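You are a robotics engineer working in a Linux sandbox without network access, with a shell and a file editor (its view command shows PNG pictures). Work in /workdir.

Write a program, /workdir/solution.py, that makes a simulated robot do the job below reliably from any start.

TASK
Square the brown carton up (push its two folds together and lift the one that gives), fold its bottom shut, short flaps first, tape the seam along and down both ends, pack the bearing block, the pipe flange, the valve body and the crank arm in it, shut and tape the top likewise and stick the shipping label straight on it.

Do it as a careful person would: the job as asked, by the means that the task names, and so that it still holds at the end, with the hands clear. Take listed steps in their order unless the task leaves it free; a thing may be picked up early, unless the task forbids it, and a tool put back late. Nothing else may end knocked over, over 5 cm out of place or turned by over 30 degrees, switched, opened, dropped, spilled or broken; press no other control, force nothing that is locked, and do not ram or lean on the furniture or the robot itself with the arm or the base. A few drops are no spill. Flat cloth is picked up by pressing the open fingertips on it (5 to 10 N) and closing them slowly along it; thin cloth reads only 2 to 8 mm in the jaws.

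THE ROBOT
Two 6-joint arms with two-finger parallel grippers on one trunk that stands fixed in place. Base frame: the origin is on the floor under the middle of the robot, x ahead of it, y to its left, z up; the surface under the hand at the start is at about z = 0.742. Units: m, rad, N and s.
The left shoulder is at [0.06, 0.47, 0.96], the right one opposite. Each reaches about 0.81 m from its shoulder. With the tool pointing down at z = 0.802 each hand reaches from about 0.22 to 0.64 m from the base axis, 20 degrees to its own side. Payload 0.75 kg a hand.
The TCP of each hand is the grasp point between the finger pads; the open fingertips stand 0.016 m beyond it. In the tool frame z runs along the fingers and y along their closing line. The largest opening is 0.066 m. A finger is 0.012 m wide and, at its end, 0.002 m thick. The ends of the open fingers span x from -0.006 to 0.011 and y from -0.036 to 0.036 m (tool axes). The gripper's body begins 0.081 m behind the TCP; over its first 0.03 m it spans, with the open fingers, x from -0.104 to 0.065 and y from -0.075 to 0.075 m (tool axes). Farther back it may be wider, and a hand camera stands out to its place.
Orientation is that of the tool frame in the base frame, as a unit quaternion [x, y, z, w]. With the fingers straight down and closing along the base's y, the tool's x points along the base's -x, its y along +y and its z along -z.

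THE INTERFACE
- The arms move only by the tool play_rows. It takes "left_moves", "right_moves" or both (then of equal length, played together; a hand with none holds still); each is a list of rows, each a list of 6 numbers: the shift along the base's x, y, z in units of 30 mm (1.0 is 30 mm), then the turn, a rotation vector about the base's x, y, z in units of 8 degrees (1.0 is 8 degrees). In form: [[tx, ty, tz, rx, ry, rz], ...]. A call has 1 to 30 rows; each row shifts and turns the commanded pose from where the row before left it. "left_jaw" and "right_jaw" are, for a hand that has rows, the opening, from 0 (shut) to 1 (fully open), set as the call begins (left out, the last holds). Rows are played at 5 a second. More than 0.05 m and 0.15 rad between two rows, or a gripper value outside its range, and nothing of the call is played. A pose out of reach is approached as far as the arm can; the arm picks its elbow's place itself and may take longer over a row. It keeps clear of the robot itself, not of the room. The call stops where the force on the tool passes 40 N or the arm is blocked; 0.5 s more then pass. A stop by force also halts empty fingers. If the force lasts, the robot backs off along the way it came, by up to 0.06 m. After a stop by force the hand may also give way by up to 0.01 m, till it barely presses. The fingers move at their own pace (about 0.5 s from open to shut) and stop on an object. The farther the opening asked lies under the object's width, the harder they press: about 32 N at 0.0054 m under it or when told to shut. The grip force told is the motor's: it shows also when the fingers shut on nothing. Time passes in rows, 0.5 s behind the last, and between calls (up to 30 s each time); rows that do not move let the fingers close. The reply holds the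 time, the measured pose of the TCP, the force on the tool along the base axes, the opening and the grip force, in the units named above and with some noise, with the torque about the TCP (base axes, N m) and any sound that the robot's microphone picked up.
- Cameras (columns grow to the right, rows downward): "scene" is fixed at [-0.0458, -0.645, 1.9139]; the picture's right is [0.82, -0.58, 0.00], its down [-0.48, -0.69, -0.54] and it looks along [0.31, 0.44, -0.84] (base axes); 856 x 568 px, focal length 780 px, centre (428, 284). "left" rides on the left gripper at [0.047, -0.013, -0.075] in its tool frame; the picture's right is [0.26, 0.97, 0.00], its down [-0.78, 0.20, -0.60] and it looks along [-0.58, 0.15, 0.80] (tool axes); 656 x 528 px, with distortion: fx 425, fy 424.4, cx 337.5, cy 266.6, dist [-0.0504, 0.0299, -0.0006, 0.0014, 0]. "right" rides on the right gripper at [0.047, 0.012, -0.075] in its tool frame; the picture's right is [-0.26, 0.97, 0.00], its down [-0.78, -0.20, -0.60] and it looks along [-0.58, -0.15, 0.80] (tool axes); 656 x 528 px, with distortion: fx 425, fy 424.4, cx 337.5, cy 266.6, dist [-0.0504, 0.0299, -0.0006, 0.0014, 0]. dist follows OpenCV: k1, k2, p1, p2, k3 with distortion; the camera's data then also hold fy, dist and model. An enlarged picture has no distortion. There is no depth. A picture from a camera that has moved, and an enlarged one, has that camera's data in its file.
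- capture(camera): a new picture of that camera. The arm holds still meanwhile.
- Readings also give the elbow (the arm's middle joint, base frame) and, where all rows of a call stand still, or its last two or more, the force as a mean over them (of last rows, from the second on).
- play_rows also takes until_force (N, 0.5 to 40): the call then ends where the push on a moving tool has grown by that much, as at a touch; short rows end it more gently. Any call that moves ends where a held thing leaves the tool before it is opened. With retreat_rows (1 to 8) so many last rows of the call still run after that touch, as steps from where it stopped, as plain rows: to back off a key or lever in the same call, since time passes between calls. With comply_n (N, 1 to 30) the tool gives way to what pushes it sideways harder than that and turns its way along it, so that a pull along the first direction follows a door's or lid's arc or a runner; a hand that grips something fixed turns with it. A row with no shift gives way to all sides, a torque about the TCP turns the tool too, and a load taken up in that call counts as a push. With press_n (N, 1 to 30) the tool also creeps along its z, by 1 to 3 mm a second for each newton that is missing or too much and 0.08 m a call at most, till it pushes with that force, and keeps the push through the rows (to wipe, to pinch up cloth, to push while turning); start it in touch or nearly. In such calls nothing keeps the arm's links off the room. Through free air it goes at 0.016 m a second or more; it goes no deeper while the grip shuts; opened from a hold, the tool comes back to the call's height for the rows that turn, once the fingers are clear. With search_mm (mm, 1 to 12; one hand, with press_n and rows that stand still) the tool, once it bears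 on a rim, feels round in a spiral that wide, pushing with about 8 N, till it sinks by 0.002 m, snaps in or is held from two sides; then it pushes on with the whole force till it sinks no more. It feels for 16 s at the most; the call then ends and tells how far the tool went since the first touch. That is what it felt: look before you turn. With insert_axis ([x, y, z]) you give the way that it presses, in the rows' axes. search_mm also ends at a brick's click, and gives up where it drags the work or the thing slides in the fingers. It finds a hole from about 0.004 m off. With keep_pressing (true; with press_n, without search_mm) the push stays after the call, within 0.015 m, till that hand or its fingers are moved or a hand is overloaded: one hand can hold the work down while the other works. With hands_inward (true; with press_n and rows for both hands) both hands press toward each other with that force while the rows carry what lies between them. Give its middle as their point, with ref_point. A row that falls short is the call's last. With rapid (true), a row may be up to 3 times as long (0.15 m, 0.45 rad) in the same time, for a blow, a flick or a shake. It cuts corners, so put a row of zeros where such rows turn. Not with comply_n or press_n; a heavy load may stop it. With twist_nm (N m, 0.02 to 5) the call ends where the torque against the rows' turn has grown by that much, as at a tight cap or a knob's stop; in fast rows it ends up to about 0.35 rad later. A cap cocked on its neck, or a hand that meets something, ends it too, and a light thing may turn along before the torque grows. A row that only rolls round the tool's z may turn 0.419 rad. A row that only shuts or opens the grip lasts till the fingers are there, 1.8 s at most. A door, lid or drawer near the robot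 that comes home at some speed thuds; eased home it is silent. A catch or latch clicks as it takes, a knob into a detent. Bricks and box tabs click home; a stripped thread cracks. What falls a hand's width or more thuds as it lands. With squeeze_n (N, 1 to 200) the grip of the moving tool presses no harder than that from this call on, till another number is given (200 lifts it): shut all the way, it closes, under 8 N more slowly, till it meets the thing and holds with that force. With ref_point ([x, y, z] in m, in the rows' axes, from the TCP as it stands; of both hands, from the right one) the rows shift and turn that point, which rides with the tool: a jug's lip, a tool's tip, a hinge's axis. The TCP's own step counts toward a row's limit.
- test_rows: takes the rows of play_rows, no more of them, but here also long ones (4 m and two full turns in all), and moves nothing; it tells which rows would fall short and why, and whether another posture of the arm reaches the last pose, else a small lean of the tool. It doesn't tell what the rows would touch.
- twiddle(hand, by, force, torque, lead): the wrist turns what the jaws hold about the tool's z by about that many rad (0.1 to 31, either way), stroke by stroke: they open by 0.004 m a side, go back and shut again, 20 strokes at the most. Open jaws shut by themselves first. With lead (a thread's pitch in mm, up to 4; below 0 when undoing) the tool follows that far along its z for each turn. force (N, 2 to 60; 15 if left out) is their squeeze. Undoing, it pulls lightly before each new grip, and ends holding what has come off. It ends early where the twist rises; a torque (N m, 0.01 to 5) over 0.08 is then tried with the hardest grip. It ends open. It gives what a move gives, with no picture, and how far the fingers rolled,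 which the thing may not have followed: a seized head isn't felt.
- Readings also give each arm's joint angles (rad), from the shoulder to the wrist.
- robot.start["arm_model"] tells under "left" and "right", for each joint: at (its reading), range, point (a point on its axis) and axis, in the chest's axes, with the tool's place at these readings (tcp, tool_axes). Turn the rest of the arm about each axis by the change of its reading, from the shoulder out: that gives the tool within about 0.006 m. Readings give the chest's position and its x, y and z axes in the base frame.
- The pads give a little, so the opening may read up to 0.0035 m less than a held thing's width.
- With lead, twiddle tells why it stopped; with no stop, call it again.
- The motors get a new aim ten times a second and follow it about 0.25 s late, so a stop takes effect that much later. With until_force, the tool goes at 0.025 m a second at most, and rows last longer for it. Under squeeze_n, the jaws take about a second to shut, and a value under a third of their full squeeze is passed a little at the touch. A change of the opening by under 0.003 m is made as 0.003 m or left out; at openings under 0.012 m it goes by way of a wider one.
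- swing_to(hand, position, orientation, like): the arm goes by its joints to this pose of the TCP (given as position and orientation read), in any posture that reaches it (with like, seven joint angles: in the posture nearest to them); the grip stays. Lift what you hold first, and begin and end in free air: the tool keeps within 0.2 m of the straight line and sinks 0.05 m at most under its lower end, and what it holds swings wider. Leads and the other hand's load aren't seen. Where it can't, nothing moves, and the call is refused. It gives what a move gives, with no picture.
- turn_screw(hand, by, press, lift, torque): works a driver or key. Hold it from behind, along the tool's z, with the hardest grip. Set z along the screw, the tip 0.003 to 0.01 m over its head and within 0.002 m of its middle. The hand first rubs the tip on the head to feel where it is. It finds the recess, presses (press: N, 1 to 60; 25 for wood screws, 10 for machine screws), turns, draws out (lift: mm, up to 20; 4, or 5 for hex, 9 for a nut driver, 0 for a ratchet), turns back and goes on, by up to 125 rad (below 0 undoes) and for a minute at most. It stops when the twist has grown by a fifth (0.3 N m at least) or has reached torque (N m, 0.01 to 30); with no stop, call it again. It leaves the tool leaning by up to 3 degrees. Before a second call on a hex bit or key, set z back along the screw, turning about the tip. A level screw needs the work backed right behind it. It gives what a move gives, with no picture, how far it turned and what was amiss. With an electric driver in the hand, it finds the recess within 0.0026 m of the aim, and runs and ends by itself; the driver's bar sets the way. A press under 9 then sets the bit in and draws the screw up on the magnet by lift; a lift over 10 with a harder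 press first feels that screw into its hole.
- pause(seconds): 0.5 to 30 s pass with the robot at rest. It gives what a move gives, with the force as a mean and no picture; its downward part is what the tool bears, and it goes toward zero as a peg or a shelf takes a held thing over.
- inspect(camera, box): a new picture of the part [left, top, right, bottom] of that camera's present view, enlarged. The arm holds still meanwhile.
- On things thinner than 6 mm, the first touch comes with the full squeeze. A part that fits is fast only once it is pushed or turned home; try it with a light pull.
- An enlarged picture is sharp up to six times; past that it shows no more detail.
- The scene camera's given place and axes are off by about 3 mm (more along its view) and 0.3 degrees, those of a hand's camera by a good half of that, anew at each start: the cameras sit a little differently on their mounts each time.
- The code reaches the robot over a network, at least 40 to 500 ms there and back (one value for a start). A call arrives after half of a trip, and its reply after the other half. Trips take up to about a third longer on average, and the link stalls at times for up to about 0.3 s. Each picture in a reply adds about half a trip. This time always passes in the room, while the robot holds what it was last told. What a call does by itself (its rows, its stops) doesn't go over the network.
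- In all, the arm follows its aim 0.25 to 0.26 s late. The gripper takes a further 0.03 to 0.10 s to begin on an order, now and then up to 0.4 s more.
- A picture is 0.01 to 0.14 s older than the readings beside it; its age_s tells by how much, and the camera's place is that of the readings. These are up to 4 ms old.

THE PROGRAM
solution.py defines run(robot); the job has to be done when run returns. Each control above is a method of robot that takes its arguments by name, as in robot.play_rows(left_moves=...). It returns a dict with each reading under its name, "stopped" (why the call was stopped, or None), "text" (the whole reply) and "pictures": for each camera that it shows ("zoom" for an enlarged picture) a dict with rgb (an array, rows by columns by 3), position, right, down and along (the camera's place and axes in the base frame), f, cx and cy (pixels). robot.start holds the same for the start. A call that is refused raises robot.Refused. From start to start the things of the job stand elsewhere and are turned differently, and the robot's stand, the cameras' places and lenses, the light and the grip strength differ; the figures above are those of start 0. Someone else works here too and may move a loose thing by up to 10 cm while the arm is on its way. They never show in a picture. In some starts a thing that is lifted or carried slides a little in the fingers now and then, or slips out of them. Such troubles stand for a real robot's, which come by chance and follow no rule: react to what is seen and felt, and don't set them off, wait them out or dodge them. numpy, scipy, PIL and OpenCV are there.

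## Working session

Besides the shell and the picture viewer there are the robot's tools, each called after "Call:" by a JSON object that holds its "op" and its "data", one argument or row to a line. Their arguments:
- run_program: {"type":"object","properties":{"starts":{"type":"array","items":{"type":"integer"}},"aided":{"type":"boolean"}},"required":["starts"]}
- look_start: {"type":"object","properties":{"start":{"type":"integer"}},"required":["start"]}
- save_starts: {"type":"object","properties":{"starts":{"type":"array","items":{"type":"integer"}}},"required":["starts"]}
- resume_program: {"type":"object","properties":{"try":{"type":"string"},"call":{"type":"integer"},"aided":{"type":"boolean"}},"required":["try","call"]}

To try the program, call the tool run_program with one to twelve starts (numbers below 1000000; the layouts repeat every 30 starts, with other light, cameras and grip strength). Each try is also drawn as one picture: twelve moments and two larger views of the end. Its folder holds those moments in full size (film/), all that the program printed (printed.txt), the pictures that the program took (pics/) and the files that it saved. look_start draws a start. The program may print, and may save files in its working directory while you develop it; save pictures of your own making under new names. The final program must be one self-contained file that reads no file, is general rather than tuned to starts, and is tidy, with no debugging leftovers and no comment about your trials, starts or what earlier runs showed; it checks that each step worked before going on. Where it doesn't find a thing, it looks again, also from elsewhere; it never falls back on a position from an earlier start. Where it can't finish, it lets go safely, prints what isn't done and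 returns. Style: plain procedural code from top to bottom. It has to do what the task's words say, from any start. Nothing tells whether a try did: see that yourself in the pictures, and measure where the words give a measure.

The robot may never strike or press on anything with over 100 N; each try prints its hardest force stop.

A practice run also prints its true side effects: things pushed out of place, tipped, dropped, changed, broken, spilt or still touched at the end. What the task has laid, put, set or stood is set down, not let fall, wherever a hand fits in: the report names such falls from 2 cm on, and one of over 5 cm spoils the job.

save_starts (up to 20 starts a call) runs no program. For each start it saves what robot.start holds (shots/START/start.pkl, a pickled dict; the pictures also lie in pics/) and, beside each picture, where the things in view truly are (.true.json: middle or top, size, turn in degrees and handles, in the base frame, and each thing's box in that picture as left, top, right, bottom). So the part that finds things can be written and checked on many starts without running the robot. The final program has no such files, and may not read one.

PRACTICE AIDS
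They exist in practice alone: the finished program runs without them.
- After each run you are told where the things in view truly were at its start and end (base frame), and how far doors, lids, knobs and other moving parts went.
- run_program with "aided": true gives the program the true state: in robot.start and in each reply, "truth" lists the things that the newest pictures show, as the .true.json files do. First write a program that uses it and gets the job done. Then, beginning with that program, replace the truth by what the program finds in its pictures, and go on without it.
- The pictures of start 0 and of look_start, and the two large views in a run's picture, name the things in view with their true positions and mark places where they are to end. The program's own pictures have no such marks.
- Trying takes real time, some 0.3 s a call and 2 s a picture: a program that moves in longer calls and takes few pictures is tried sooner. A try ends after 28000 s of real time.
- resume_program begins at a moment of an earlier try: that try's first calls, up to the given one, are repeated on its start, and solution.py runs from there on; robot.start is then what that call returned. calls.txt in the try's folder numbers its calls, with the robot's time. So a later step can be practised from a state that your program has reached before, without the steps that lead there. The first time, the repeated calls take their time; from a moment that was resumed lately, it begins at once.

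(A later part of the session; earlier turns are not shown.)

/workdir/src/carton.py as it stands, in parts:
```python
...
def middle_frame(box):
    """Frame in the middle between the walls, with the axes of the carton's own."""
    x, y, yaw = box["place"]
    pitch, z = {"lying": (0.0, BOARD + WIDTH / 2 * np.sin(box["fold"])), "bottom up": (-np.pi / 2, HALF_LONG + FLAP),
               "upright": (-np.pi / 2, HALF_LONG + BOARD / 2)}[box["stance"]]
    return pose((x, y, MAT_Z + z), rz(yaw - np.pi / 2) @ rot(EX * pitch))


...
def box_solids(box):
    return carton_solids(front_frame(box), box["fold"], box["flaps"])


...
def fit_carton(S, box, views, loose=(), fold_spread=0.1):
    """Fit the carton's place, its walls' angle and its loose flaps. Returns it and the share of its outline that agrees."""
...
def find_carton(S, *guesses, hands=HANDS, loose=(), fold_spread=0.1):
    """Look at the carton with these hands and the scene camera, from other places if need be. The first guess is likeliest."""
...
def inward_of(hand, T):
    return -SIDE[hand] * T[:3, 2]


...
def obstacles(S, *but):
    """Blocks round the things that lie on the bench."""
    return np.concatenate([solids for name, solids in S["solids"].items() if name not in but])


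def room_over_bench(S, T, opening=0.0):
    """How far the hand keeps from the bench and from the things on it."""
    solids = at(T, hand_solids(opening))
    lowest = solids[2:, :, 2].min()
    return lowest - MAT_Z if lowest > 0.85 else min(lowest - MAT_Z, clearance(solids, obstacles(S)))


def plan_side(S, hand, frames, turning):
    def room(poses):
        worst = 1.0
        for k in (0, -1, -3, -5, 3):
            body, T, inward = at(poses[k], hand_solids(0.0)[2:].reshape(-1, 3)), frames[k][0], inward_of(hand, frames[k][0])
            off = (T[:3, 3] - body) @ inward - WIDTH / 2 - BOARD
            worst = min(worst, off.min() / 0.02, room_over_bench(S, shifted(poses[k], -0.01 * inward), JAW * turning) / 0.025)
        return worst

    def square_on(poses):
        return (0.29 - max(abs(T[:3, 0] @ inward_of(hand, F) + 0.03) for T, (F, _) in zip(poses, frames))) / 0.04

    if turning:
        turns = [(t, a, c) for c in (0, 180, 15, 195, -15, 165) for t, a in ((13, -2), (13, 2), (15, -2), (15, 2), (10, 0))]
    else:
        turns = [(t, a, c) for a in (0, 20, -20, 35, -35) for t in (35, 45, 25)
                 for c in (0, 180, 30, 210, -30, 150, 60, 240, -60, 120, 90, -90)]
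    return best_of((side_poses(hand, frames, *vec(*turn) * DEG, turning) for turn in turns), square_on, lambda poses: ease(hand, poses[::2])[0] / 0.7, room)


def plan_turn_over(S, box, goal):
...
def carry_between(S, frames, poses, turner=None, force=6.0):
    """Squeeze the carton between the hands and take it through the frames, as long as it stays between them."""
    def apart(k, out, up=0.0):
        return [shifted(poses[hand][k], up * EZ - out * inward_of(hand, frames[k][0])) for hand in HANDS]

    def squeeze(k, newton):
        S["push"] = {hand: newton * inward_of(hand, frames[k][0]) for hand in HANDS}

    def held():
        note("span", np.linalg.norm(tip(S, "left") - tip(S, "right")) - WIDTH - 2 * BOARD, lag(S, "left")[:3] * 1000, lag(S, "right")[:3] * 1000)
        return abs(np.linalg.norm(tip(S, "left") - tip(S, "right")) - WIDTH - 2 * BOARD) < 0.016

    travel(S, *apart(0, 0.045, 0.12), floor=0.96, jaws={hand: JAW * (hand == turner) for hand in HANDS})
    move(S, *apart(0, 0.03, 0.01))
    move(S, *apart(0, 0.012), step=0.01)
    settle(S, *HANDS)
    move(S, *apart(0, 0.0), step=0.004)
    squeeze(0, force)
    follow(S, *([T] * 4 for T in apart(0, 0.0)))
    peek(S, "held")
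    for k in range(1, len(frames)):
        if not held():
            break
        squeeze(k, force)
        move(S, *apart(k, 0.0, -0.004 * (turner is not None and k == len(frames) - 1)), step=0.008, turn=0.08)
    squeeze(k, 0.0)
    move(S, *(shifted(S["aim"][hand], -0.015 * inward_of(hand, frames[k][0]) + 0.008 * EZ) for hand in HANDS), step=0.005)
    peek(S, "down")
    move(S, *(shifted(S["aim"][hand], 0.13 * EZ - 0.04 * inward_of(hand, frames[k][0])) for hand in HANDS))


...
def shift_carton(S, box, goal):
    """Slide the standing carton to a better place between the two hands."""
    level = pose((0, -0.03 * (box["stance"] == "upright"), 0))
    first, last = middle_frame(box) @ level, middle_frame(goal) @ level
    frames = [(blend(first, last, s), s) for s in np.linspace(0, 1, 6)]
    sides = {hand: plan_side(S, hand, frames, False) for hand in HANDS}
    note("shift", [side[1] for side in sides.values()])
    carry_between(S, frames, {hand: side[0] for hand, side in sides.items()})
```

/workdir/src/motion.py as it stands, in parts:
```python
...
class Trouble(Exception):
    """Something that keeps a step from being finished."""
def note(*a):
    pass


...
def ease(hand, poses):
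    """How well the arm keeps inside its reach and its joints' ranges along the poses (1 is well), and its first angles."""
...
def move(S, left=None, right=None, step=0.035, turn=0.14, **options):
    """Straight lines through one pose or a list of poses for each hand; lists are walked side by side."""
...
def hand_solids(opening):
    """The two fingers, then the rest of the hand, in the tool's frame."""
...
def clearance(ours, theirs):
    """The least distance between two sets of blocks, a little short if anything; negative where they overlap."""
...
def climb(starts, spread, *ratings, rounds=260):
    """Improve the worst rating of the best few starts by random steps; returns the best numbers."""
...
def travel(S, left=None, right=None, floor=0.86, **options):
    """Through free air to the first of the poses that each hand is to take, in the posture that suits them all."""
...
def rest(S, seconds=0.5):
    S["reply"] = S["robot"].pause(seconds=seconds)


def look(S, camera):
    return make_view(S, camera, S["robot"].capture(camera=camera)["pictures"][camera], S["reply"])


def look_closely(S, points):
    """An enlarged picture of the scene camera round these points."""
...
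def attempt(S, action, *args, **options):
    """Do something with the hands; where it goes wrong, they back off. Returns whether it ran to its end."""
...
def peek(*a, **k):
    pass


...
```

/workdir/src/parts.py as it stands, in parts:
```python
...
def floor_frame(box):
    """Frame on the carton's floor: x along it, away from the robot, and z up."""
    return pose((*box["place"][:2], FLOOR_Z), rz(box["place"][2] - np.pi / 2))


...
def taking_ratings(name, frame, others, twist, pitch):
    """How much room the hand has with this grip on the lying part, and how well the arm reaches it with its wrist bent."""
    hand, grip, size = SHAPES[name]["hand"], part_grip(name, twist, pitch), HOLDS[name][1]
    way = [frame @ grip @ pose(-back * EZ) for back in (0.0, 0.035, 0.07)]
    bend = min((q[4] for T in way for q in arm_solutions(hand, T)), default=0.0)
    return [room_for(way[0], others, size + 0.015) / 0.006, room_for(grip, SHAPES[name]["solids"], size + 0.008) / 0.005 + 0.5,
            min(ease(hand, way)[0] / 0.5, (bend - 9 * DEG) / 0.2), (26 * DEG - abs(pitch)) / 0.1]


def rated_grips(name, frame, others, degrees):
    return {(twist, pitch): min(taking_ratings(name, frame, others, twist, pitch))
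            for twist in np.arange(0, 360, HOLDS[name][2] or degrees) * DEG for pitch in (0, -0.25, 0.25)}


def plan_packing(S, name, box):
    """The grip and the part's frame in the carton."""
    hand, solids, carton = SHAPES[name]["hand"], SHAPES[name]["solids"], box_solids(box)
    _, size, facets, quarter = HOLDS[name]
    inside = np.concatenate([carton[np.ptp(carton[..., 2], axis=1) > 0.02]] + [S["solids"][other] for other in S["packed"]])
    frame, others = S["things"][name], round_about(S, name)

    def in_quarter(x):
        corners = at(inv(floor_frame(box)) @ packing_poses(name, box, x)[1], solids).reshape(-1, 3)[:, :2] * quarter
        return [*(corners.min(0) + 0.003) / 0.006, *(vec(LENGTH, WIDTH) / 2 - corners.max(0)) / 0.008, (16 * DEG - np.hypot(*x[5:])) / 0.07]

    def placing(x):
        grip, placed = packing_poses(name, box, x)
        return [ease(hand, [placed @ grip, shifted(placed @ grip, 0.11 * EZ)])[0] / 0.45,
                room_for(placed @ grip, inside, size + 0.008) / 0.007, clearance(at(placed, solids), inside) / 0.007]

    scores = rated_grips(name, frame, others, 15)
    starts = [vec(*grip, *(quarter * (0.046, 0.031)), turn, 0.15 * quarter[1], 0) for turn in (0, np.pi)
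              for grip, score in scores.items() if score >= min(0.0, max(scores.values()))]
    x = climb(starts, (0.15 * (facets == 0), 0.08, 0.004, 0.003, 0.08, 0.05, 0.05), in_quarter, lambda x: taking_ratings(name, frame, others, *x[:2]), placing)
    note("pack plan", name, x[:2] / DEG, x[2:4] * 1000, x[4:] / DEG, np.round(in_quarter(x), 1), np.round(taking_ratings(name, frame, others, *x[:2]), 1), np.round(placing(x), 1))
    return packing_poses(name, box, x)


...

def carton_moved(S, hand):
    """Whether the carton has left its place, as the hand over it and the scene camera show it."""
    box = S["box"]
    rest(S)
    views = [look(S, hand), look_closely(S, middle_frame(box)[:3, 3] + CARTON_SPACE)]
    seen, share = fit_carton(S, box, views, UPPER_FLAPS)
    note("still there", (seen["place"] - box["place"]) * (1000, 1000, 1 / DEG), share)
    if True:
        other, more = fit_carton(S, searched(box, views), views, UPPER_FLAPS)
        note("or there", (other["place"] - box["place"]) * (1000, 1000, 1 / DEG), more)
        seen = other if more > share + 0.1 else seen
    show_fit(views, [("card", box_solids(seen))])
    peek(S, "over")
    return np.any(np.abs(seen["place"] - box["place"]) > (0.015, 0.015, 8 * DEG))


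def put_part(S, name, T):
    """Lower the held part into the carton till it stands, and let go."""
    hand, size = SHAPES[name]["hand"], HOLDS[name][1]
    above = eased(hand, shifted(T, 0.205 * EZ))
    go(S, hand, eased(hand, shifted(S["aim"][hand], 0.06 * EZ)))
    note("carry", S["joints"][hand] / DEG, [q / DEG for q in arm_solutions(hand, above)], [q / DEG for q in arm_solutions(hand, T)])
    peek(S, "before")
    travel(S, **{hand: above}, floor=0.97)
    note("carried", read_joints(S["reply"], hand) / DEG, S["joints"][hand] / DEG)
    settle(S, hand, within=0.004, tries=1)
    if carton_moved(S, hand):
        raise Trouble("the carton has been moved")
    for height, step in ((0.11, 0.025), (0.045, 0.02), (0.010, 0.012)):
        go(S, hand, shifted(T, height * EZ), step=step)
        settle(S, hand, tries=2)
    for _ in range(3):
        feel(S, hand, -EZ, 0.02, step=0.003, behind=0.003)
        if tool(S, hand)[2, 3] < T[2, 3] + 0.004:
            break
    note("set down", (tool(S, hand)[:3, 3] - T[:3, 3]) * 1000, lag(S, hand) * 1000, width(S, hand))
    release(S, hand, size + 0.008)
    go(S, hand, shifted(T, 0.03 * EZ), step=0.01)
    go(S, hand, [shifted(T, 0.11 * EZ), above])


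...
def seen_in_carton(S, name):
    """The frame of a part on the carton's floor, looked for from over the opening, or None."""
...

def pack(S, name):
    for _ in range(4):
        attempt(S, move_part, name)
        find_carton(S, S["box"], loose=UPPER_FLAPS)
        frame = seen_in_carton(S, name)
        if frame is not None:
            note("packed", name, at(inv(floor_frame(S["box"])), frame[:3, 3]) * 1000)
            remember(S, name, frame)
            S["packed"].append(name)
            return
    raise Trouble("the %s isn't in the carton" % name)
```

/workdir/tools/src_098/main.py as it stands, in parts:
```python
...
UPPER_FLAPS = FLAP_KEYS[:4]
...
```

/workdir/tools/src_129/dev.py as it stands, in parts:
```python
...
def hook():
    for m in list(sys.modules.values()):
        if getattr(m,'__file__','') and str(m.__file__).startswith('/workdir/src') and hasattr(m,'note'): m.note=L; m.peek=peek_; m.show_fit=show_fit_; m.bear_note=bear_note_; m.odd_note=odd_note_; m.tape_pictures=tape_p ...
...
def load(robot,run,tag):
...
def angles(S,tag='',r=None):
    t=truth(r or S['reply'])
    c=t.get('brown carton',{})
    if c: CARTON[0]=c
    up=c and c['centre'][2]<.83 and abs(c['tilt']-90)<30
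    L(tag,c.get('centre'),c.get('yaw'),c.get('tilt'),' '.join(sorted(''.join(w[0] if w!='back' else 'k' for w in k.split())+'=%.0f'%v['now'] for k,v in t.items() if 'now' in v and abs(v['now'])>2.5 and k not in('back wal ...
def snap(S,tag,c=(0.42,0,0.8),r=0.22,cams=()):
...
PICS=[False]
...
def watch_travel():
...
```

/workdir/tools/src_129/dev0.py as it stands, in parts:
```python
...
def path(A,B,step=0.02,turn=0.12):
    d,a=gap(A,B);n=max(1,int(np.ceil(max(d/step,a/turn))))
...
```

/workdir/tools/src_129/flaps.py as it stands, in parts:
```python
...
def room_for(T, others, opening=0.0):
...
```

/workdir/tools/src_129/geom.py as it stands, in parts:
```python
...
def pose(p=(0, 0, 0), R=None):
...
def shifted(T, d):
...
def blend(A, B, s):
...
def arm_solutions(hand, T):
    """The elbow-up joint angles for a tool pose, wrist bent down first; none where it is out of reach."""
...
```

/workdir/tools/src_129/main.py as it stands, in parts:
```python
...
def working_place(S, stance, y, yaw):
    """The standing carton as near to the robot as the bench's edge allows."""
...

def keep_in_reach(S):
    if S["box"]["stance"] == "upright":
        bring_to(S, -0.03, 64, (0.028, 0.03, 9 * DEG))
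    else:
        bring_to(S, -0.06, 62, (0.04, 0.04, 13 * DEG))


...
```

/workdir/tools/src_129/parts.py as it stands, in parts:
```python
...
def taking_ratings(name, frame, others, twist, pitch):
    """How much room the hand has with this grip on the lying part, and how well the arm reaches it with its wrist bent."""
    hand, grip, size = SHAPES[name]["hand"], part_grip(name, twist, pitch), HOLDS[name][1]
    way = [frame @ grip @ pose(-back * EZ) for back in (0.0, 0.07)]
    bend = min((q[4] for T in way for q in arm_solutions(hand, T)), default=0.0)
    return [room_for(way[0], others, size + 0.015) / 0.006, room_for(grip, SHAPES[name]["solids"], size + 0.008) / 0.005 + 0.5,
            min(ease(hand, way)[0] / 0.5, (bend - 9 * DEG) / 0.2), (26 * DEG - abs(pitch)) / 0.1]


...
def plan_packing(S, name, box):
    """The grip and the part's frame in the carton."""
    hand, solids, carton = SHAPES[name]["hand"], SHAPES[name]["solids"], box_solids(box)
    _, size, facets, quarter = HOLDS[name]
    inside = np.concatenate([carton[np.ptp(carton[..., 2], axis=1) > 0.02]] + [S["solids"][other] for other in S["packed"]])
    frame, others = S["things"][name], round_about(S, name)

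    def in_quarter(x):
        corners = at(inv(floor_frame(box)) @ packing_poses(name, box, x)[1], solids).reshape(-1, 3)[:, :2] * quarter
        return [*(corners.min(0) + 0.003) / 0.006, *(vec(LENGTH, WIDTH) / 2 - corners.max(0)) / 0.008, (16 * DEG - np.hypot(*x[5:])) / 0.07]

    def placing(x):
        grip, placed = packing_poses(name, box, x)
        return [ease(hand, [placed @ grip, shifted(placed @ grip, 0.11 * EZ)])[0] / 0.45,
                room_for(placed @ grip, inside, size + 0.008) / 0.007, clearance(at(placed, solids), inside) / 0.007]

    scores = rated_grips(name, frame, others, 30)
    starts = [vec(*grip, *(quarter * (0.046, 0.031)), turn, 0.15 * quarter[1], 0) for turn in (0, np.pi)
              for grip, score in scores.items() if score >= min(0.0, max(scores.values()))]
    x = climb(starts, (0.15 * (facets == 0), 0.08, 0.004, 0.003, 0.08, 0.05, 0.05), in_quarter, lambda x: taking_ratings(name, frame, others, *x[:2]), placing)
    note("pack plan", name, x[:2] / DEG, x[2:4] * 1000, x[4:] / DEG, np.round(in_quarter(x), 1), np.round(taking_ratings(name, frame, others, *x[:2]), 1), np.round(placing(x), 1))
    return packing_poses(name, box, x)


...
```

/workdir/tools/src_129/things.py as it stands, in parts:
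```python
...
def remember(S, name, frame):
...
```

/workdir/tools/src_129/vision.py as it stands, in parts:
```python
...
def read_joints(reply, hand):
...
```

```bash
cd /workdir && sed -i 's/rated_grips(name, frame, others, 15)/rated_grips(name, frame, others, 30)/' src/parts.py && OMP_NUM_THREADS=1 timeout 500 python3 /tmp/packs.py /tmp/new.pkl >/dev/null; python3 - <<'E'
import pickle
a,b=(pickle.load(open('/tmp/%s.pkl'%n,'rb')) for n in ('old','new'))
for x,y in zip(a,b):
    if x[:-1]!=y[:-1]: print(*x[:-1],' -> ',*y[2:-1])
E
```

```text
2 crank 22 12 128 160 5 0.7 4  ->  22 13 121 156 5 0.4 3
```

```bash
cd /workdir && python3 - <<'E'
p='src/parts.py'; s=open(p).read()
old=s[s.index('    scores = rated_grips(name, frame, others, 30)'):s.index('    note("pack plan"')]
new='''    for degrees in (30, 15):
        scores = rated_grips(name, frame, others, degrees)
        starts = [vec(*grip, *(quarter * (0.046, 0.031)), turn, 0.15 * quarter[1], 0) for turn in (0, np.pi)
                  for grip, score in scores.items() if score >= min(0.0, max(scores.values()))]
        x = climb(starts, (0.15 * (facets == 0), 0.08, 0.004, 0.003, 0.08, 0.05, 0.05), in_quarter, lambda x: taking_ratings(name, frame, others, *x[:2]), placing)
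        _, _, posture, _ = taking_ratings(name, frame, others, *x[:2])
        if posture > 0.3:
            break
'''
s=s.replace(old,new)

old=s[s.index('def carton_moved'):s.index('def put_part')]
new='''def carton_in_place(S, hand):
    """Whether the hand over the carton and the scene camera show it where it was."""
    box = S["box"]
    rest(S)
    views = [look(S, hand), look_closely(S, middle_frame(box)[:3, 3] + CARTON_SPACE)]
    seen, share = fit_carton(S, box, views, UPPER_FLAPS)
    note("in place", (seen["place"] - box["place"]) * (1000, 1000, 1 / DEG), share)
    return share > 0.4 and np.all(np.abs(seen["place"] - box["place"]) < (0.012, 0.012, 7 * DEG))


'''
s=s.replace(old,new)
s=s.replace('''    if carton_moved(S, hand):
''','''    if not carton_in_place(S, hand):
''')
for l in ('''    note("carry", S["joints"][hand] / DEG, [q / DEG for q in arm_solutions(hand, above)], [q / DEG for q in arm_solutions(hand, T)])
''','''    peek(S, "before")
''','''    note("carried", read_joints(S["reply"], hand) / DEG, S["joints"][hand] / DEG)
'''):
    assert l in s; s=s.replace(l,'')
old=s[s.index('def pack(S, name):'):]
new='''def pack(S, name):
    """Returns whether the part is then seen in the carton."""
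    attempt(S, move_part, name)
    find_carton(S, S["box"], loose=UPPER_FLAPS)
    frame = seen_in_carton(S, name)
    if frame is not None:
        note("packed", name, at(inv(floor_frame(S["box"])), frame[:3, 3]) * 1000)
        remember(S, name, frame)
        S["packed"].append(name)
    return frame is not None
'''
s=s.replace(old,new)
open(p,'w').write(s)

p='src/main.py'; s=open(p).read()
old='''        keep_in_reach(S)
        pack(S, name)
'''
new='''        for _ in range(4):
            keep_in_reach(S)
            if pack(S, name):
                break
        else:
            raise Trouble("the %s isn't in the carton" % name)
'''
assert old in s; s=s.replace(old,new)
open(p,'w').write(s)
E
OMP_NUM_THREADS=1 timeout 500 python3 /tmp/packs.py /tmp/new.pkl >/dev/null; python3 - <<'E'
import pickle
a,b=(pickle.load(open('/tmp/%s.pkl'%n,'rb')) for n in ('old','new'))
for x,y in zip(a,b):
    if x[:-1]!=y[:-1]: print(*x[:-1],' -> ',*y[2:-1])
E
```

```text
2 crank 22 12 128 160 5 0.7 4  ->  22 13 121 156 5 0.4 3
```

```bash
cd /workdir && python3 - <<'E'
p='src/parts.py'; s=open(p).read()
s=s.replace('for back in (0.0, 0.035, 0.07)]','for back in (0.0, 0.07)]')
old='bend = min((q[4] for T in way'
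assert old in s; s=s.replace(old,'bend = min((q[4] * np.cos(q[3] / 2) for T in way')
s=s.replace('with its wrist bent."""','with its wrist bent down."""')
s=s.replace('if posture > 0.3:','if posture > 0.4:')
open(p,'w').write(s)

p='src/carton.py'; s=open(p).read()
old='''    note("shift", [side[1] for side in sides.values()])
    carry_between(S, frames, {hand: side[0] for hand, side in sides.items()})
'''
new='''    note("shift", [side[1] for side in sides.values()])
    if min(side[1] for side in sides.values()) < 0:
        raise Trouble("the hands have no room beside the carton")
    carry_between(S, frames, {hand: side[0] for hand, side in sides.items()})
'''
assert old in s; s=s.replace(old,new); open(p,'w').write(s)
E
OMP_NUM_THREADS=1 timeout 500 python3 /tmp/packs.py /tmp/new.pkl >/dev/null; python3 - <<'E'
import pickle
a,b=(pickle.load(open('/tmp/%s.pkl'%n,'rb')) for n in ('old','new'))
for x,y in zip(a,b):
    if x[:-1]!=y[:-1]: print(*x[:-1],' -> ',*y[2:-1])
E
cat > /tmp/b.py <<'E'
import sys,pickle; sys.path[:0]=['src','tools']
from main import *
import parts,carton
parts.note=carton.note=lambda *a: print(*[np.round(x,1) if not isinstance(x,str) else x for x in a])
for run in ('130_start7022','130_start6002'):
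    S=pickle.load(open('runs/%s/state_packed.pkl'%run,'rb')); S0=pickle.load(open('runs/%s/state_open.pkl'%run,'rb'))
    S['packed'].remove('crank arm')
    for d in ((0,0),(-.002,0),(.002,.002)):
        remember(S,'crank arm',shifted(S0['things']['crank arm'],vec(*d,0)))
        plan_packing(S,'crank arm',S['box'])
box=S['box']
for y in (0.0,0.02,0.04,0.06,0.08):
    b=box|{'place':box['place']+(0,y,0)}; goal=box
    level = pose((0, -0.03, 0)); first, last = middle_frame(b) @ level, middle_frame(goal) @ level
    frames = [(blend(first, last, s), s) for s in np.linspace(0, 1, 6)]
    print(y,[round(plan_side(S,h,frames,False)[1],2) for h in HANDS])
E
python3 /tmp/b.py
```

```text
0 crank 15 15 44 89 34 -0.9 3  ->  14 15 40 85 33 -0.9 3
2 crank 22 12 128 160 5 0.7 4  ->  -11 36 0 0 56 3.9 1
12 crank 9 18 20 59 74 1.6 2  ->  -7 21 15 121 40 4.1 2
pack plan crank arm [315.6 -22.9] [ 47.1 -31.3] [-11.9   1.   11.2] [0.8 1.9 1.8 3.1 1.2] [1.  0.3 0.6 0.5] [0.7 0.5 1.2]
pack plan crank arm [315.6 -22.9] [ 47.1 -31.3] [-11.9   1.   11.2] [0.8 1.9 1.8 3.1 1.2] [0.7 0.3 0.6 0.5] [0.7 0.5 1.2]
pack plan crank arm [316.4 -21.6] [ 54.4 -36.1] [-4.1 -2.5  5.9] [2.1 3.5 1.1 3.2 2.4] [1.5 0.3 0.5 0.8] [1.2 0.3 0.8]
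pack plan crank arm [-0.9 12.8] [ 46.3 -25.1] [160.3  -8.  -12.5] [0.2 0.3 2.3 2.8 0.3] [8.2 1.4 2.  2.3] [1.9 0.3 1. ]
pack plan crank arm [-0.9 12.8] [ 46.3 -25.1] [160.3  -8.  -12.5] [0.2 0.3 2.3 2.8 0.3] [8.4 1.4 2.  2.3] [1.9 0.3 1. ]
pack plan crank arm [-16.2  10.6] [ 45.7 -28.1] [183.6  -7.6 -13.5] [0.1 1.8 2.6 4.2 0.1] [9.  0.8 2.  2.7] [1.9 0.1 0.6]
0.0 [1.0, 1.0]
0.02 [np.float64(0.75), 1.0]
0.04 [np.float64(0.67), 1.0]
0.06 [np.float64(0.67), 1.0]
0.08 [np.float64(0.67), 1.0]
```

```bash
cd /workdir && awk '$1>=812 && $1<=900 {printf "%s:%s:%s  ", $1,$2,substr($4,1,4)}' runs/129_start7022/calls.txt; echo; python3 - <<'E'
import glob
for f in sorted(glob.glob('runs/1[0123]*/log.txt')):
    L=open(f).read().split('\n'); on=False
    for i,l in enumerate(L):
        if l.startswith('== saved open'): on=True
        if l.startswith('swing plan') and on: on=False
        if on and l.startswith('shift'): print(f,i,l,[x[:70] for x in L[i+1:i+14] if x.startswith(('odd','!!','held','down'))])
E
ls runs/129_start7022/film
```

```text
812:1255.0:play  813:1256.0:paus  814:1256.1:capt  815:1256.2:capt  816:1256.4:insp  817:1263.8:play  818:1265.4:play  819:1266.8:play  820:1267.9:play  821:1268.7:play  822:1269.7:play  823:1270.9:play  824:1273.0:play  825:1273.8:swin  826:1274.6:swin  827:1281.2:play  828:1282.7:play  829:1283.7:paus  830:1283.8:capt  831:1284.0:capt  832:1284.1:insp  833:1287.2:play  834:1288.2:paus  835:1288.3:capt  836:1288.4:capt  837:1288.5:insp  838:1292.7:play  839:1293.8:paus  840:1293.8:capt  841:1294.0:capt  842:1294.1:insp  843:1301.7:play  844:1303.3:play  845:1304.0:play  846:1304.8:play  847:1305.8:play  848:1307.0:play  849:1308.0:play  850:1308.9:play  851:1309.8:play  852:1310.6:play  853:1311.3:play  854:1312.1:play  855:1313.0:play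  856:1313.7:play  857:1314.7:play  858:1315.5:play  859:1316.3:play  860:1317.1:play  861:1317.9:play  862:1318.7:play  863:1319.5:play  864:1330.1:paus  865:1331.1:play  866:1332.3:play  867:1333.2:play  868:1334.4:play  869:1336.0:play  870:1340.4:play  871:1341.4:paus  872:1341.5:capt  873:1341.6:capt  874:1341.8:insp  875:1348.8:play  876:1350.0:play  877:1351.3:play  878:1352.5:play  879:1353.3:play  880:1354.5:play  881:1355.5:play  882:1357.6:play  883:1358.4:swin  884:1359.2:swin  885:1365.8:play  886:1367.2:play  887:1368.3:paus  888:1368.3:capt  889:1368.5:capt  890:1368.6:insp  891:1375.6:play  892:1376.4:play  893:1377.9:play  894:1379.1:play  895:1379.9:play  896:1380.8:play  897:1381.7:play  898:1382.8:play  899:1385.1:play  900:1386.0:swin  
00_0s.png
01_48s.png
02_88s.png
03_151s.png
04_284s.png
05_451s.png
06_624s.png
07_855s.png
08_1056s.png
09_1304s.png
10_1533s.png
11_1840s.png
```

```bash
cd /workdir && python3 - <<'E'
p='src/carton.py'; s=open(p).read()
old='''def plan_side(S, hand, frames, turning):
    def room(poses):
        worst = 1.0
'''
new='''def overhang(box):
    """How far the upper long flaps stand out over their walls."""
    return FLAP * max(0.0, *(-np.sin(box["flaps"].get((wall, -1), 0.0)) for wall in ("front", "back")))


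def plan_side(S, hand, frames, turning):
    def room(poses):
        outside = shifted(poses[0], -(0.01 + overhang(S["box"])) * inward_of(hand, frames[0][0]))
        worst = min(room_over_bench(S, outside) / 0.025, clearance(at(poses[0], hand_solids(0.0)), box_solids(S["box"])[1::3]) / 0.008)
'''
assert old in s; s=s.replace(old,new)
old='''    travel(S, *apart(0, 0.045, 0.12), floor=0.96, jaws={hand: JAW * (hand == turner) for hand in HANDS})
    move(S, *apart(0, 0.03, 0.01))
'''
new='''    wide = overhang(S["box"])
    travel(S, *apart(0, 0.045 + wide, 0.12), floor=0.96, jaws={hand: JAW * (hand == turner) for hand in HANDS})
    move(S, *apart(0, 0.03 + 0.6 * wide, 0.01))
'''
assert old in s; s=s.replace(old,new)
old='''    move(S, *(shifted(S["aim"][hand], -0.015 * inward_of(hand, frames[k][0]) + 0.008 * EZ) for hand in HANDS), step=0.005)
'''
new='''    move(S, *(shifted(S["aim"][hand], -(0.015 + 0.8 * wide) * inward_of(hand, frames[k][0]) + 0.008 * EZ) for hand in HANDS), step=0.005)
'''
assert old in s; s=s.replace(old,new)
s=s.replace('"""Slide the standing carton to a better place between the two hands."""','"""Slide the standing carton to a better place between the two hands, which reach in under splayed flaps."""')
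open(p,'w').write(s)
E
cat > /tmp/c.py <<'E'
import sys,pickle; sys.path[:0]=['src','tools']
from main import *
import parts,carton
S=pickle.load(open('runs/130_start7022/state_packed.pkl','rb'))
for n in PARTS: S['solids'].pop(n)
box=S['box']; print(box, overhang(box))
for dx,y in ((0,-.08),(0,-.04),(0,0.0),(0,0.02),(0,0.04),(0,0.06),(0,0.08),(.06,0),(.08,-.05)):
    b=S['box']=box|{'place':box['place']+(dx,y,0)}; goal=box
    level = pose((0, -0.03, 0)); first, last = middle_frame(b) @ level, middle_frame(goal) @ level
    frames = [(blend(first, last, s), s) for s in np.linspace(0, 1, 6)]
    out=[]
    for h in HANDS:
        poses,r=plan_side(S,h,frames,False); w=overhang(b); inw=inward_of(h,frames[0][0])
        A,B,C=(shifted(poses[0],u*EZ-o*inw) for o,u in((.045+w,.12),(.03+.6*w,.01),(.012,0)))
        path=[blend(A,B,s) for s in np.linspace(0,1,8)]+[blend(B,C,s) for s in np.linspace(0,1,4)]
        D=shifted(poses[0],.008*EZ-(.015+.8*w)*inw);E=shifted(D,.13*EZ-.04*inw); back=[blend(D,E,s) for s in np.linspace(0,1,8)]
        out.append((round(float(r),2),np.round(poses[0][:3,2],2).tolist(),[round(1000*min(room_for(T,o) for T in P)) for P in (path,back) for o in (box_solids(b)[1::3],obstacles(S),ROBOT_BODY)],round(ease(h,path)[0],2)))
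    print(dx,y,out)
print('unchanged?')
for tag,st in (('tape1','turn'),('over','shift')):
  for run in ('130_start7022','130_start7043','130_start7044'):
    S=pickle.load(open('runs/%s/state_%s.pkl'%(run,tag),'rb')); b=S['box']
    if st=='turn':
        p=plan_turn_over(S,b,working_place(S,'upright',-.06,66)); print(run,round(p[0],2),p[1],overhang(b))
    else:
        goal=b|{'place':working_place(S,'upright',-.02,63)['place']}
        level = pose((0, -0.03, 0)); first, last = middle_frame(b) @ level, middle_frame(goal) @ level
        frames = [(blend(first, last, s), s) for s in np.linspace(0, 1, 6)]
        print(run,[round(plan_side(S,h,frames,False)[1],2) for h in HANDS],overhang(b))
E
python3 /tmp/c.py; grep "^turn over\|^shift" runs/130_start70{22,43,44}/log.txt
```

```text
{'stance': 'upright', 'place': array([ 0.35352105, -0.0255158 ,  1.12047722]), 'fold': np.float64(1.6151347484580265), 'flaps': {('front', 1): 1.5707963267948966, ('right', 1): 1.5707963267948966, ('back', 1): 1.5707963267948966, ('left', 1): 1.5707963267948966, ('front', -1): np.float64(-0.6636957352097608), ('right', -1): np.float64(0.007917142552114788), ('back', -1): np.float64(-0.7079407811196854), ('left', -1): np.float64(0.05538076697694206)}} 0.0496806858363512
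0 -0.08 [(0.14, [-0.36, -0.74, -0.57], [10, 43, 156, 23, 45, 176], np.float64(0.21)), (0.66, [0.39, 0.82, -0.42], [20, 95, -3, 27, 96, -3], np.float64(0.78))]
0 -0.04 [(0.14, [-0.36, -0.74, -0.57], [10, 18, 156, 23, 19, 176], np.float64(0.34)), (0.61, [0.39, 0.82, -0.42], [20, 103, 5, 27, 118, 6], np.float64(0.59))]
0 0.0 [(0.06, [-0.36, -0.74, -0.57], [10, 7, 156, 23, 10, 176], np.float64(0.46)), (0.56, [0.39, 0.82, -0.42], [20, 113, 19, 27, 123, 19], np.float64(0.41))]
0 0.02 [(0.06, [-0.36, -0.74, -0.57], [10, 3, 156, 23, 10, 176], np.float64(0.52)), (0.45, [0.39, 0.82, -0.42], [20, 121, 19, 27, 125, 19], np.float64(0.32))]
0 0.04 [(0.06, [-0.36, -0.74, -0.57], [10, 2, 191, 23, 10, 211], np.float64(0.99)), (0.43, [0.36, 0.74, -0.57], [13, 144, 27, 26, 144, 29], np.float64(0.37))]
0 0.06 [(0.02, [-0.36, -0.74, -0.57], [10, 1, 156, 23, 10, 176], np.float64(0.62)), (0.43, [0.36, 0.74, -0.57], [13, 153, 27, 26, 153, 29], np.float64(0.3))]
0 0.08 [(0.02, [-0.36, -0.74, -0.57], [10, 1, 156, 23, 10, 176], np.float64(0.67)), (0.33, [0.36, 0.74, -0.57], [13, 166, 27, 26, 167, 29], np.float64(0.22))]
0.06 0 [(0.06, [-0.36, -0.74, -0.57], [10, 6, 214, 23, 10, 234], np.float64(0.29)), (0.67, [0.39, 0.82, -0.42], [20, 78, 63, 27, 77, 67], np.float64(0.76))]
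0.08 -0.05 [(0.14, [-0.36, -0.74, -0.57], [10, 24, 233, 23, 25, 253], np.float64(0.02)), (0.76, [0.39, 0.82, -0.42], [20, 47, 69, 27, 61, 71], np.float64(0.98))]
unchanged?
130_start7022 0.41 left 0.0
130_start7043 0.74 left 0.0
130_start7044 0.69 right 0.0
130_start7022 [np.float64(0.67), np.float64(0.94)] 0.0
130_start7043 [1.0, np.float64(0.93)] 0.0
130_start7044 [1.0, np.float64(0.99)] 0.0
runs/130_start7022/log.txt:turn over 1 left [-0.7719, 1.0]
runs/130_start7022/log.txt:turn over 1 right [1.0, 0.0295]
runs/130_start7022/log.txt:turn over -1 left [0.4148, 1.0]
runs/130_start7022/log.txt:turn over -1 right [1.0, -0.0]
runs/130_start7022/log.txt:shift [1.0, 1.0]
runs/130_start7043/log.txt:turn over 1 left [-0.7719, 0.9834]
runs/130_start7043/log.txt:turn over 1 right [1.0, 0.3174]
runs/130_start7043/log.txt:turn over -1 left [0.7438, 0.9972]
runs/130_start7043/log.txt:turn over -1 right [1.0, 0.4424]
runs/130_start7043/log.txt:shift [1.0, 1.0]
runs/130_start7044/log.txt:turn over 1 left [-0.7719, 1.0]
runs/130_start7044/log.txt:turn over 1 right [1.0, 0.2942]
runs/130_start7044/log.txt:turn over -1 left [0.2956, 1.0]
runs/130_start7044/log.txt:turn over -1 right [1.0, 0.6907]
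runs/130_start7044/log.txt:shift [1.0, 1.0]
```

```bash
cd /workdir && python3 - <<'E'
p='src/carton.py'; s=open(p).read()
old=s[s.index('        outside = shifted(poses[0], -(0.01 + overhang'):s.index('        for k in (0, -1, -3, -5, 3):')]
new='''        worst, wide = 1.0, overhang(S["box"])
        if wide > 0.01:
            worst = min(room_over_bench(S, shifted(poses[0], -(0.01 + wide) * inward_of(hand, frames[0][0]))) / 0.02,
                        clearance(at(poses[0], hand_solids(0.0)), box_solids(S["box"])[1::3]) / 0.01 + 0.4)
'''
s=s.replace(old,new); open(p,'w').write(s)
E
python3 /tmp/c.py | cut -c1-220 | tail -17; grep "== saved packed" runs/130_start7022/log.txt; cat > solution.py <<'E'
import sys; sys.path[:0]=['/workdir/src','/workdir/tools']
from main import *
from dev import *
import dev
hook(); watch_travel()
def run(robot):
    S=load(robot,'130_start7022','packed'); dev.PICS[0]=True
    for d in ((0.0,-0.06,0.15),(0.0,0.05,-0.1),(0.0,0.085,0.0)):
        box=S['box']; goal=box|{'place':vec(.36,-.03,64*DEG)+d}
        L('-- displace',d)
        attempt(S,shift_carton,box,goal); find_carton(S,goal,box,loose=UPPER_FLAPS)
        dev.PICS[0]=True
        L('-- back')
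        keep_in_reach(S)
        angles(S,'now')
    snap(S,'end')
E
python3 -c "import solution"
```

```text
{'stance': 'upright', 'place': array([ 0.35352105, -0.0255158 ,  1.12047722]), 'fold': np.float64(1.6151347484580265), 'flaps': {('front', 1): 1.5707963267948966, ('right', 1): 1.5707963267948966, ('back', 1): 1.57079632
0 -0.08 [(0.51, [-0.36, -0.74, -0.57], [10, 43, 156, 23, 45, 176], np.float64(0.21)), (0.74, [0.36, 0.74, -0.57], [13, 106, 26, 26, 112, 27], np.float64(0.94))]
0 -0.04 [(0.51, [-0.36, -0.74, -0.57], [10, 18, 156, 23, 19, 176], np.float64(0.34)), (0.74, [0.36, 0.74, -0.57], [13, 112, 27, 26, 125, 29], np.float64(0.72))]
0 0.0 [(0.08, [-0.36, -0.74, -0.57], [10, 7, 156, 23, 10, 176], np.float64(0.46)), (0.74, [0.36, 0.74, -0.57], [13, 126, 27, 26, 132, 29], np.float64(0.53))]
0 0.02 [(0.08, [-0.36, -0.74, -0.57], [10, 3, 156, 23, 10, 176], np.float64(0.52)), (0.64, [0.36, 0.74, -0.57], [13, 135, 27, 26, 135, 29], np.float64(0.45))]
0 0.04 [(0.06, [-0.36, -0.74, -0.57], [10, 2, 191, 23, 10, 211], np.float64(0.99)), (0.53, [0.36, 0.74, -0.57], [13, 144, 27, 26, 144, 29], np.float64(0.37))]
0 0.06 [(0.02, [-0.36, -0.74, -0.57], [10, 1, 156, 23, 10, 176], np.float64(0.62)), (0.43, [0.36, 0.74, -0.57], [13, 153, 27, 26, 153, 29], np.float64(0.3))]
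0 0.08 [(0.02, [-0.36, -0.74, -0.57], [10, 1, 156, 23, 10, 176], np.float64(0.67)), (0.33, [0.36, 0.74, -0.57], [13, 166, 27, 26, 167, 29], np.float64(0.22))]
0.06 0 [(0.08, [-0.36, -0.74, -0.57], [10, 6, 214, 23, 10, 234], np.float64(0.29)), (0.74, [0.36, 0.74, -0.57], [13, 91, 82, 26, 90, 82], np.float64(0.98))]
0.08 -0.05 [(0.51, [-0.36, -0.74, -0.57], [10, 28, 267, 23, 29, 287], np.float64(0.27)), (0.76, [0.39, 0.82, -0.42], [20, 47, 69, 27, 61, 71], np.float64(0.98))]
unchanged?
130_start7022 0.41 left 0.0
130_start7043 0.74 left 0.0
130_start7044 0.69 right 0.0
130_start7022 [1.0, 1.0] 0.0
130_start7043 [1.0, 1.0] 0.0
130_start7044 [1.0, 1.0] 0.0
== saved packed call 588 t 884.1
```

```bash
cd /workdir && sed -i 's/if min(side\[1\] for side in sides.values()) < 0:/if min(side[1] for side in sides.values()) < 0.2:/' src/carton.py && grep -n "< 0.2:" src/carton.py && sed -i 's/130_start7022/130_start7043/' solution.py && grep "== saved packed" runs/130_start7043/log.txt
```

```text
286:    if min(side[1] for side in sides.values()) < 0.2:
== saved packed call 549 t 958.7
```

Call:
{"op": "resume_program", "data": {
  "try": "130_start7043",
  "call": 549,
  "aided": true
}}

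```text
start 7043: the program ran to its end; ended at 1103 s after 97 calls; force stops 0; side effects: none; picture: runs/131_start7043/film.png
truly, at the start (base frame, m): brown carton middle [0.392, 0.085, 0.744], turned -90.0 degrees; bearing block middle [0.326, 0.352, 0.754], turned -139.0 degrees; brown carton inside top [0.348, 0.085, 0.82], turned -90.0 degrees; pipe flange middle [0.32, -0.349, 0.756], turned 12.0 degrees; valve body middle [0.495, 0.447, 0.757], turned -19.0 degrees; crank arm middle [0.325, -0.44, 0.752], turned -29.0 degrees; shipping label middle [0.443, 0.329, 0.815], turned -101.0 degrees; label feeder middle [0.468, 0.324, 0.777], turned -101.0 degrees; brown carton back bottom flap middle [0.305, -0.066, 0.753], turned to 0.0 degrees (shut 90.0, open 0.0); brown carton back wall middle [0.394, -0.065, 0.753], turned to 178.0 degrees (shut 90.0, open 0.0); brown carton left top flap middle [0.477, 0.121, 0.75], turned to 0.0 degrees (shut 90.0, open 0.0); brown carton left wall middle [0.392, 0.12, 0.75], turned to 2.0 degrees (shut 90.0, open 0.0); brown carton back top flap middle [0.482, -0.064, 0.753], turned to 0.0 degrees (shut 90.0, open 0.0); brown carton front top flap middle [0.481, 0.086, 0.744], turned to 0.0 degrees (shut 90.0, open 0.0); brown carton front bottom flap middle [0.304, 0.084, 0.744], turned to 0.0 degrees (shut 90.0, open 0.0); brown carton left bottom flap middle [0.307, 0.119, 0.75], turned to 0.0 degrees (shut 90.0, open 0.0)
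truly, at the end (base frame, m): brown carton middle [0.387, 0.125, 0.794], turned -26.0 degrees; bearing block middle [0.301, 0.048, 0.763], turned -24.0 degrees; brown carton inside top [0.354, 0.056, 0.75], turned -26.0 degrees; pipe flange middle [0.41, 0.059, 0.765], turned 157.0 degrees; valve body middle [0.331, 0.099, 0.766], turned -24.0 degrees; crank arm middle [0.388, 0.006, 0.761], turned -26.0 degrees; shipping label middle [0.443, 0.329, 0.815], turned -101.0 degrees; brown carton left top flap middle [0.256, 0.103, 0.879], turned to 0.0 degrees (shut 90.0, open 0.0); brown carton front top flap middle [0.398, 0.149, 0.873], turned to -43.3 degrees (shut 90.0, open 0.0); brown carton back top flap middle [0.315, -0.039, 0.874], turned to -41.1 degrees (shut 90.0, open 0.0); brown carton left wall middle [0.256, 0.103, 0.794], turned to 87.4 degrees (shut 90.0, open 0.0); brown carton right top flap middle [0.457, 0.006, 0.879], turned to -0.0 degrees (shut 90.0, open 0.0); brown carton back wall middle [0.326, -0.016, 0.794], turned to 92.6 degrees (shut 90.0, open 0.0); brown carton left bottom flap middle [0.291, 0.088, 0.747], turned to 89.7 degrees (shut 90.0, open 0.0); brown carton front bottom flap middle [0.37, 0.091, 0.744], turned to 90.0 degrees (shut 90.0, open 0.0); brown carton back bottom flap middle [0.343, 0.018, 0.744], turned to 90.0 degrees (shut 90.0, open 0.0)
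truly, parts that move: brown carton back bottom flap turns from 90 (shut) to 0 (open) degrees: 0 at the start, 0 to 90.3 on the way, 90 at the end; brown carton back wall turns from 90 (shut) to 0 (open) degrees: 178 at the start, 45 to 178 on the way, 92.6 at the end; brown carton left top flap turns from 90 (shut) to 0 (open) degrees: 0 at the start, 0 to 0 on the way, 0 at the end; brown carton left wall turns from 90 (shut) to 0 (open) degrees: 2 at the start, 2 to 135 on the way, 87.4 at the end; brown carton back top flap turns from 90 (shut) to 0 (open) degrees: 0 at the start, -82.6 to 3.1 on the way, -41.1 at the end; brown carton front top flap turns from 90 (shut) to 0 (open) degrees: 0 at the start, -84.8 to 2.1 on the way, -43.3 at the end; brown carton front bottom flap turns from 90 (shut) to 0 (open) degrees: 0 at the start, -8.2 to 90.3 on the way, 90 at the end; brown carton left bottom flap turns from 90 (shut) to 0 (open) degrees: 0 at the start, 0 to 148.3 on the way, 89.7 at the end
the hands have no room beside the carton
the hands have no room beside the carton
the hands have no room beside the carton
the hands have no room beside the carton
```

```bash
cd /workdir && grep -v "^span\|^shares" runs/131_start7043/log.txt | cut -c1-200
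```

```text
-- displace [0.0, -0.06, 0.15]
shift [0.7188, 0.5272]
held [0.384, 0.05, 0.794] -26.0 90 ftf=-44 ktf=-43
down [0.349, -0.008, 0.794] -20.0 90 ftf=-43 ktf=-43
carton is upright [0.3269, -0.0813] [70.2, 92.4, -42.2, 0.9, -43.4, -1.1] 0.9
-- back
shift [1.0, 0.749]
held [0.349, -0.007, 0.794] -20.0 90 ftf=-43 ktf=-43 lw=87
down [0.377, 0.042, 0.794] -27.0 90 ftf=-43 ktf=-43
carton is upright [0.3469, -0.0283] [63.4, 92.3] 0.9
now [0.377, 0.042, 0.794] -27.0 90 ftf=-43 ktf=-43 lw=87
-- displace [0.0, 0.05, -0.1]
shift [1.0, -0.0348]
!! trouble the hands have no room beside the carton
anchor left [-1.0, 1.0, -2.0, 0.0, 0.0, 1.0] None
anchor right [-0.0, -0.0, -1.0, -0.0, -0.0, -0.0] None
carton is upright [0.3465, -0.0276] [63.3, 92.5, -42.8, 0.4, -42.5, -1.1] 0.89
-- back
now [0.377, 0.042, 0.794] -27.0 90 ftf=-43 ktf=-43 lw=87
-- displace [0.0, 0.085, 0.0]
shift [0.3393, 0.3148]
held [0.378, 0.044, 0.794] -26.0 90 ftf=-43 ktf=-43
down [0.387, 0.125, 0.794] -26.0 90 ftf=-43 ktf=-41
carton is upright [0.3571, 0.0543] [64.4, 92.3, -40.7, 0.6, -42.8, -1.9] 0.9
-- back
shift [0.0792, 0.4133]
!! trouble the hands have no room beside the carton
anchor left [0.0, -0.0, 0.0, -0.0, 0.0, 0.0] None
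anchor right [1.0, -1.0, -1.0, -0.0, -0.0, 0.0] None
carton is upright [0.357, 0.0543] [64.6, 92.4] 0.92
shift [0.0792, 0.4321]
!! trouble the hands have no room beside the carton
anchor left [2.0, -0.0, -0.0, 0.0, -0.0, 1.0] None
anchor right [1.0, -1.0, -1.0, -0.0, -0.0, -0.0] None
carton is upright [0.3568, 0.0544] [64.5, 92.4] 0.92
shift [0.0792, 0.4242]
!! trouble the hands have no room beside the carton
anchor left [0.0, -0.0, 0.0, 0.0, -0.0, 0.0] None
anchor right [-0.0, 0.0, -0.0, -0.0, 0.0, 0.0] None
carton is upright [0.357, 0.0542] [64.6, 92.4] 0.92
now [0.387, 0.125, 0.794] -26.0 90 ftf=-43 ktf=-41 lw=87
end [0.387, 0.125, 0.794] -26.0 90 ftf=-43 ktf=-41 lw=87
```

```bash
cd /workdir && sed -i 's/values()) < 0.2:/values()) < 0.15:/' src/carton.py && python3 tools/build.py && python3 -m pyflakes solution.py 2>/dev/null | head; python3 -c "import solution; print('ok')"; diff tools/built_129.py solution.py; cp solution.py tools/built_132.py; cp -r src tools/src_132; md5sum solution.py; grep -c "note(\|peek(" solution.py
```

```text
unused: [] twice: []
2874 lines, longest 128
ok
619c619,622
<         S["reply"] = S["robot"].play_rows(**call)
---
>         try:
>             S["reply"] = S["robot"].play_rows(**call)
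>         except S["robot"].Refused as refusal:
>             S["reply"] = S["robot"].pause(seconds=0.5) | {"stopped": "stopped, since %s" % refusal}
1028a1032
> CARTON_SPACE = block((-0.17, -0.2, -0.1), (0.17, 0.2, 0.14))
1104c1108
<         views = [look(S, hand) for hand in hands] + [look_closely(S, target + block((-0.17, -0.2, -0.1), (0.17, 0.2, 0.14)))]
---
>         views = [look(S, hand) for hand in hands] + [look_closely(S, target + CARTON_SPACE)]
1219a1224,1228
> def overhang(box):
>     """How far the upper long flaps stand out over their walls."""
>     return FLAP * max(0.0, *(-np.sin(box["flaps"].get((wall, -1), 0.0)) for wall in ("front", "back")))
> 
> 
1222c1231,1234
<         worst = 1.0
---
>         worst, wide = 1.0, overhang(S["box"])
>         if wide > 0.01:
>             worst = min(room_over_bench(S, shifted(poses[0], -(0.01 + wide) * inward_of(hand, frames[0][0]))) / 0.02,
>                         clearance(at(poses[0], hand_solids(0.0)), box_solids(S["box"])[1::3]) / 0.01 + 0.4)
1263,1264c1275,1277
<     travel(S, *apart(0, 0.045, 0.12), floor=0.96, jaws={hand: JAW * (hand == turner) for hand in HANDS})
<     move(S, *apart(0, 0.03, 0.01))
---
>     wide = overhang(S["box"])
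>     travel(S, *apart(0, 0.045 + wide, 0.12), floor=0.96, jaws={hand: JAW * (hand == turner) for hand in HANDS})
>     move(S, *apart(0, 0.03 + 0.6 * wide, 0.01))
1276c1289,1290
<     move(S, *(shifted(S["aim"][hand], -0.015 * inward_of(hand, frames[k][0]) + 0.008 * EZ) for hand in HANDS), step=0.005)
---
>     move(S, *(shifted(S["aim"][hand], -(0.015 + 0.8 * wide) * inward_of(hand, frames[k][0]) + 0.008 * EZ) for hand in HANDS),
>          step=0.005)
1286c1300
<     """Slide the standing carton to a better place between the two hands."""
---
>     """Slide the standing carton to a better place between the two hands, which reach in under splayed flaps."""
1290a1305,1306
>     if min(side[1] for side in sides.values()) < 0.15:
>         raise Trouble("the hands have no room beside the carton")
1742c1758
<     """How much room the hand has with this grip on the lying part, and how well the arm reaches it with its wrist bent."""
---
>     """How much room the hand has with this grip on the lying part, and how well the arm reaches it with its wrist bent down."""
1745c1761
<     bend = min((q[4] for T in way for q in arm_solutions(hand, T)), default=0.0)
---
>     bend = min((q[4] * np.cos(q[3] / 2) for T in way for q in arm_solutions(hand, T)), default=0.0)
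1772,1776c1788,1796
<     scores = rated_grips(name, frame, others, 30)
<     starts = [vec(*grip, *(quarter * (0.046, 0.031)), turn, 0.15 * quarter[1], 0) for turn in (0, np.pi)
<               for grip, score in scores.items() if score >= min(0.0, max(scores.values()))]
<     x = climb(starts, (0.15 * (facets == 0), 0.08, 0.004, 0.003, 0.08, 0.05, 0.05), in_quarter,
<               lambda x: taking_ratings(name, frame, others, *x[:2]), placing)
---
>     for degrees in (30, 15):
>         scores = rated_grips(name, frame, others, degrees)
>         starts = [vec(*grip, *(quarter * (0.046, 0.031)), turn, 0.15 * quarter[1], 0) for turn in (0, np.pi)
>                   for grip, score in scores.items() if score >= min(0.0, max(scores.values()))]
>         x = climb(starts, (0.15 * (facets == 0), 0.08, 0.004, 0.003, 0.08, 0.05, 0.05), in_quarter,
>                   lambda x: taking_ratings(name, frame, others, *x[:2]), placing)
>         _, _, posture, _ = taking_ratings(name, frame, others, *x[:2])
>         if posture > 0.4:
>             break
1828a1849,1857
> def carton_in_place(S, hand):
>     """Whether the hand over the carton and the scene camera show it where it was."""
>     box = S["box"]
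>     rest(S)
>     views = [look(S, hand), look_closely(S, middle_frame(box)[:3, 3] + CARTON_SPACE)]
>     seen, share = fit_carton(S, box, views, UPPER_FLAPS)
>     return share > 0.4 and np.all(np.abs(seen["place"] - box["place"]) < (0.012, 0.012, 7 * DEG))
> 
> 
1835a1865,1866
>     if not carton_in_place(S, hand):
>         raise Trouble("the carton has been moved")
1881,1889c1912,1919
<     for _ in range(4):
<         attempt(S, move_part, name)
<         find_carton(S, S["box"], loose=UPPER_FLAPS)
<         frame = seen_in_carton(S, name)
<         if frame is not None:
<             remember(S, name, frame)
<             S["packed"].append(name)
<             return
<     raise Trouble("the %s isn't in the carton" % name)
---
>     """Returns whether the part is then seen in the carton."""
>     attempt(S, move_part, name)
>     find_carton(S, S["box"], loose=UPPER_FLAPS)
>     frame = seen_in_carton(S, name)
>     if frame is not None:
>         remember(S, name, frame)
>         S["packed"].append(name)
>     return frame is not None
2425,2426c2455,2457
<         attempt(S, fetch_label)
<         off = seen_label(S, label_goal(find_carton(S, S["box"])))
---
>         pressed = attempt(S, fetch_label)
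>         goal = label_goal(find_carton(S, S["box"]))
>         off = seen_label(S, goal)
2430a2462,2463
>     if not pressed and not any(attempt(S, press_label, goal @ pose((*off[:2], 0))) for _ in range(2)):
>         raise Trouble("the label isn't pressed down")
2800,2801c2833,2838
<         keep_in_reach(S)
<         pack(S, name)
---
>         for _ in range(4):
>             keep_in_reach(S)
>             if pack(S, name):
>                 break
>         else:
>             raise Trouble("the %s isn't in the carton" % name)
e8ad27529ba2b957561e95b73defbedf  solution.py
0
```

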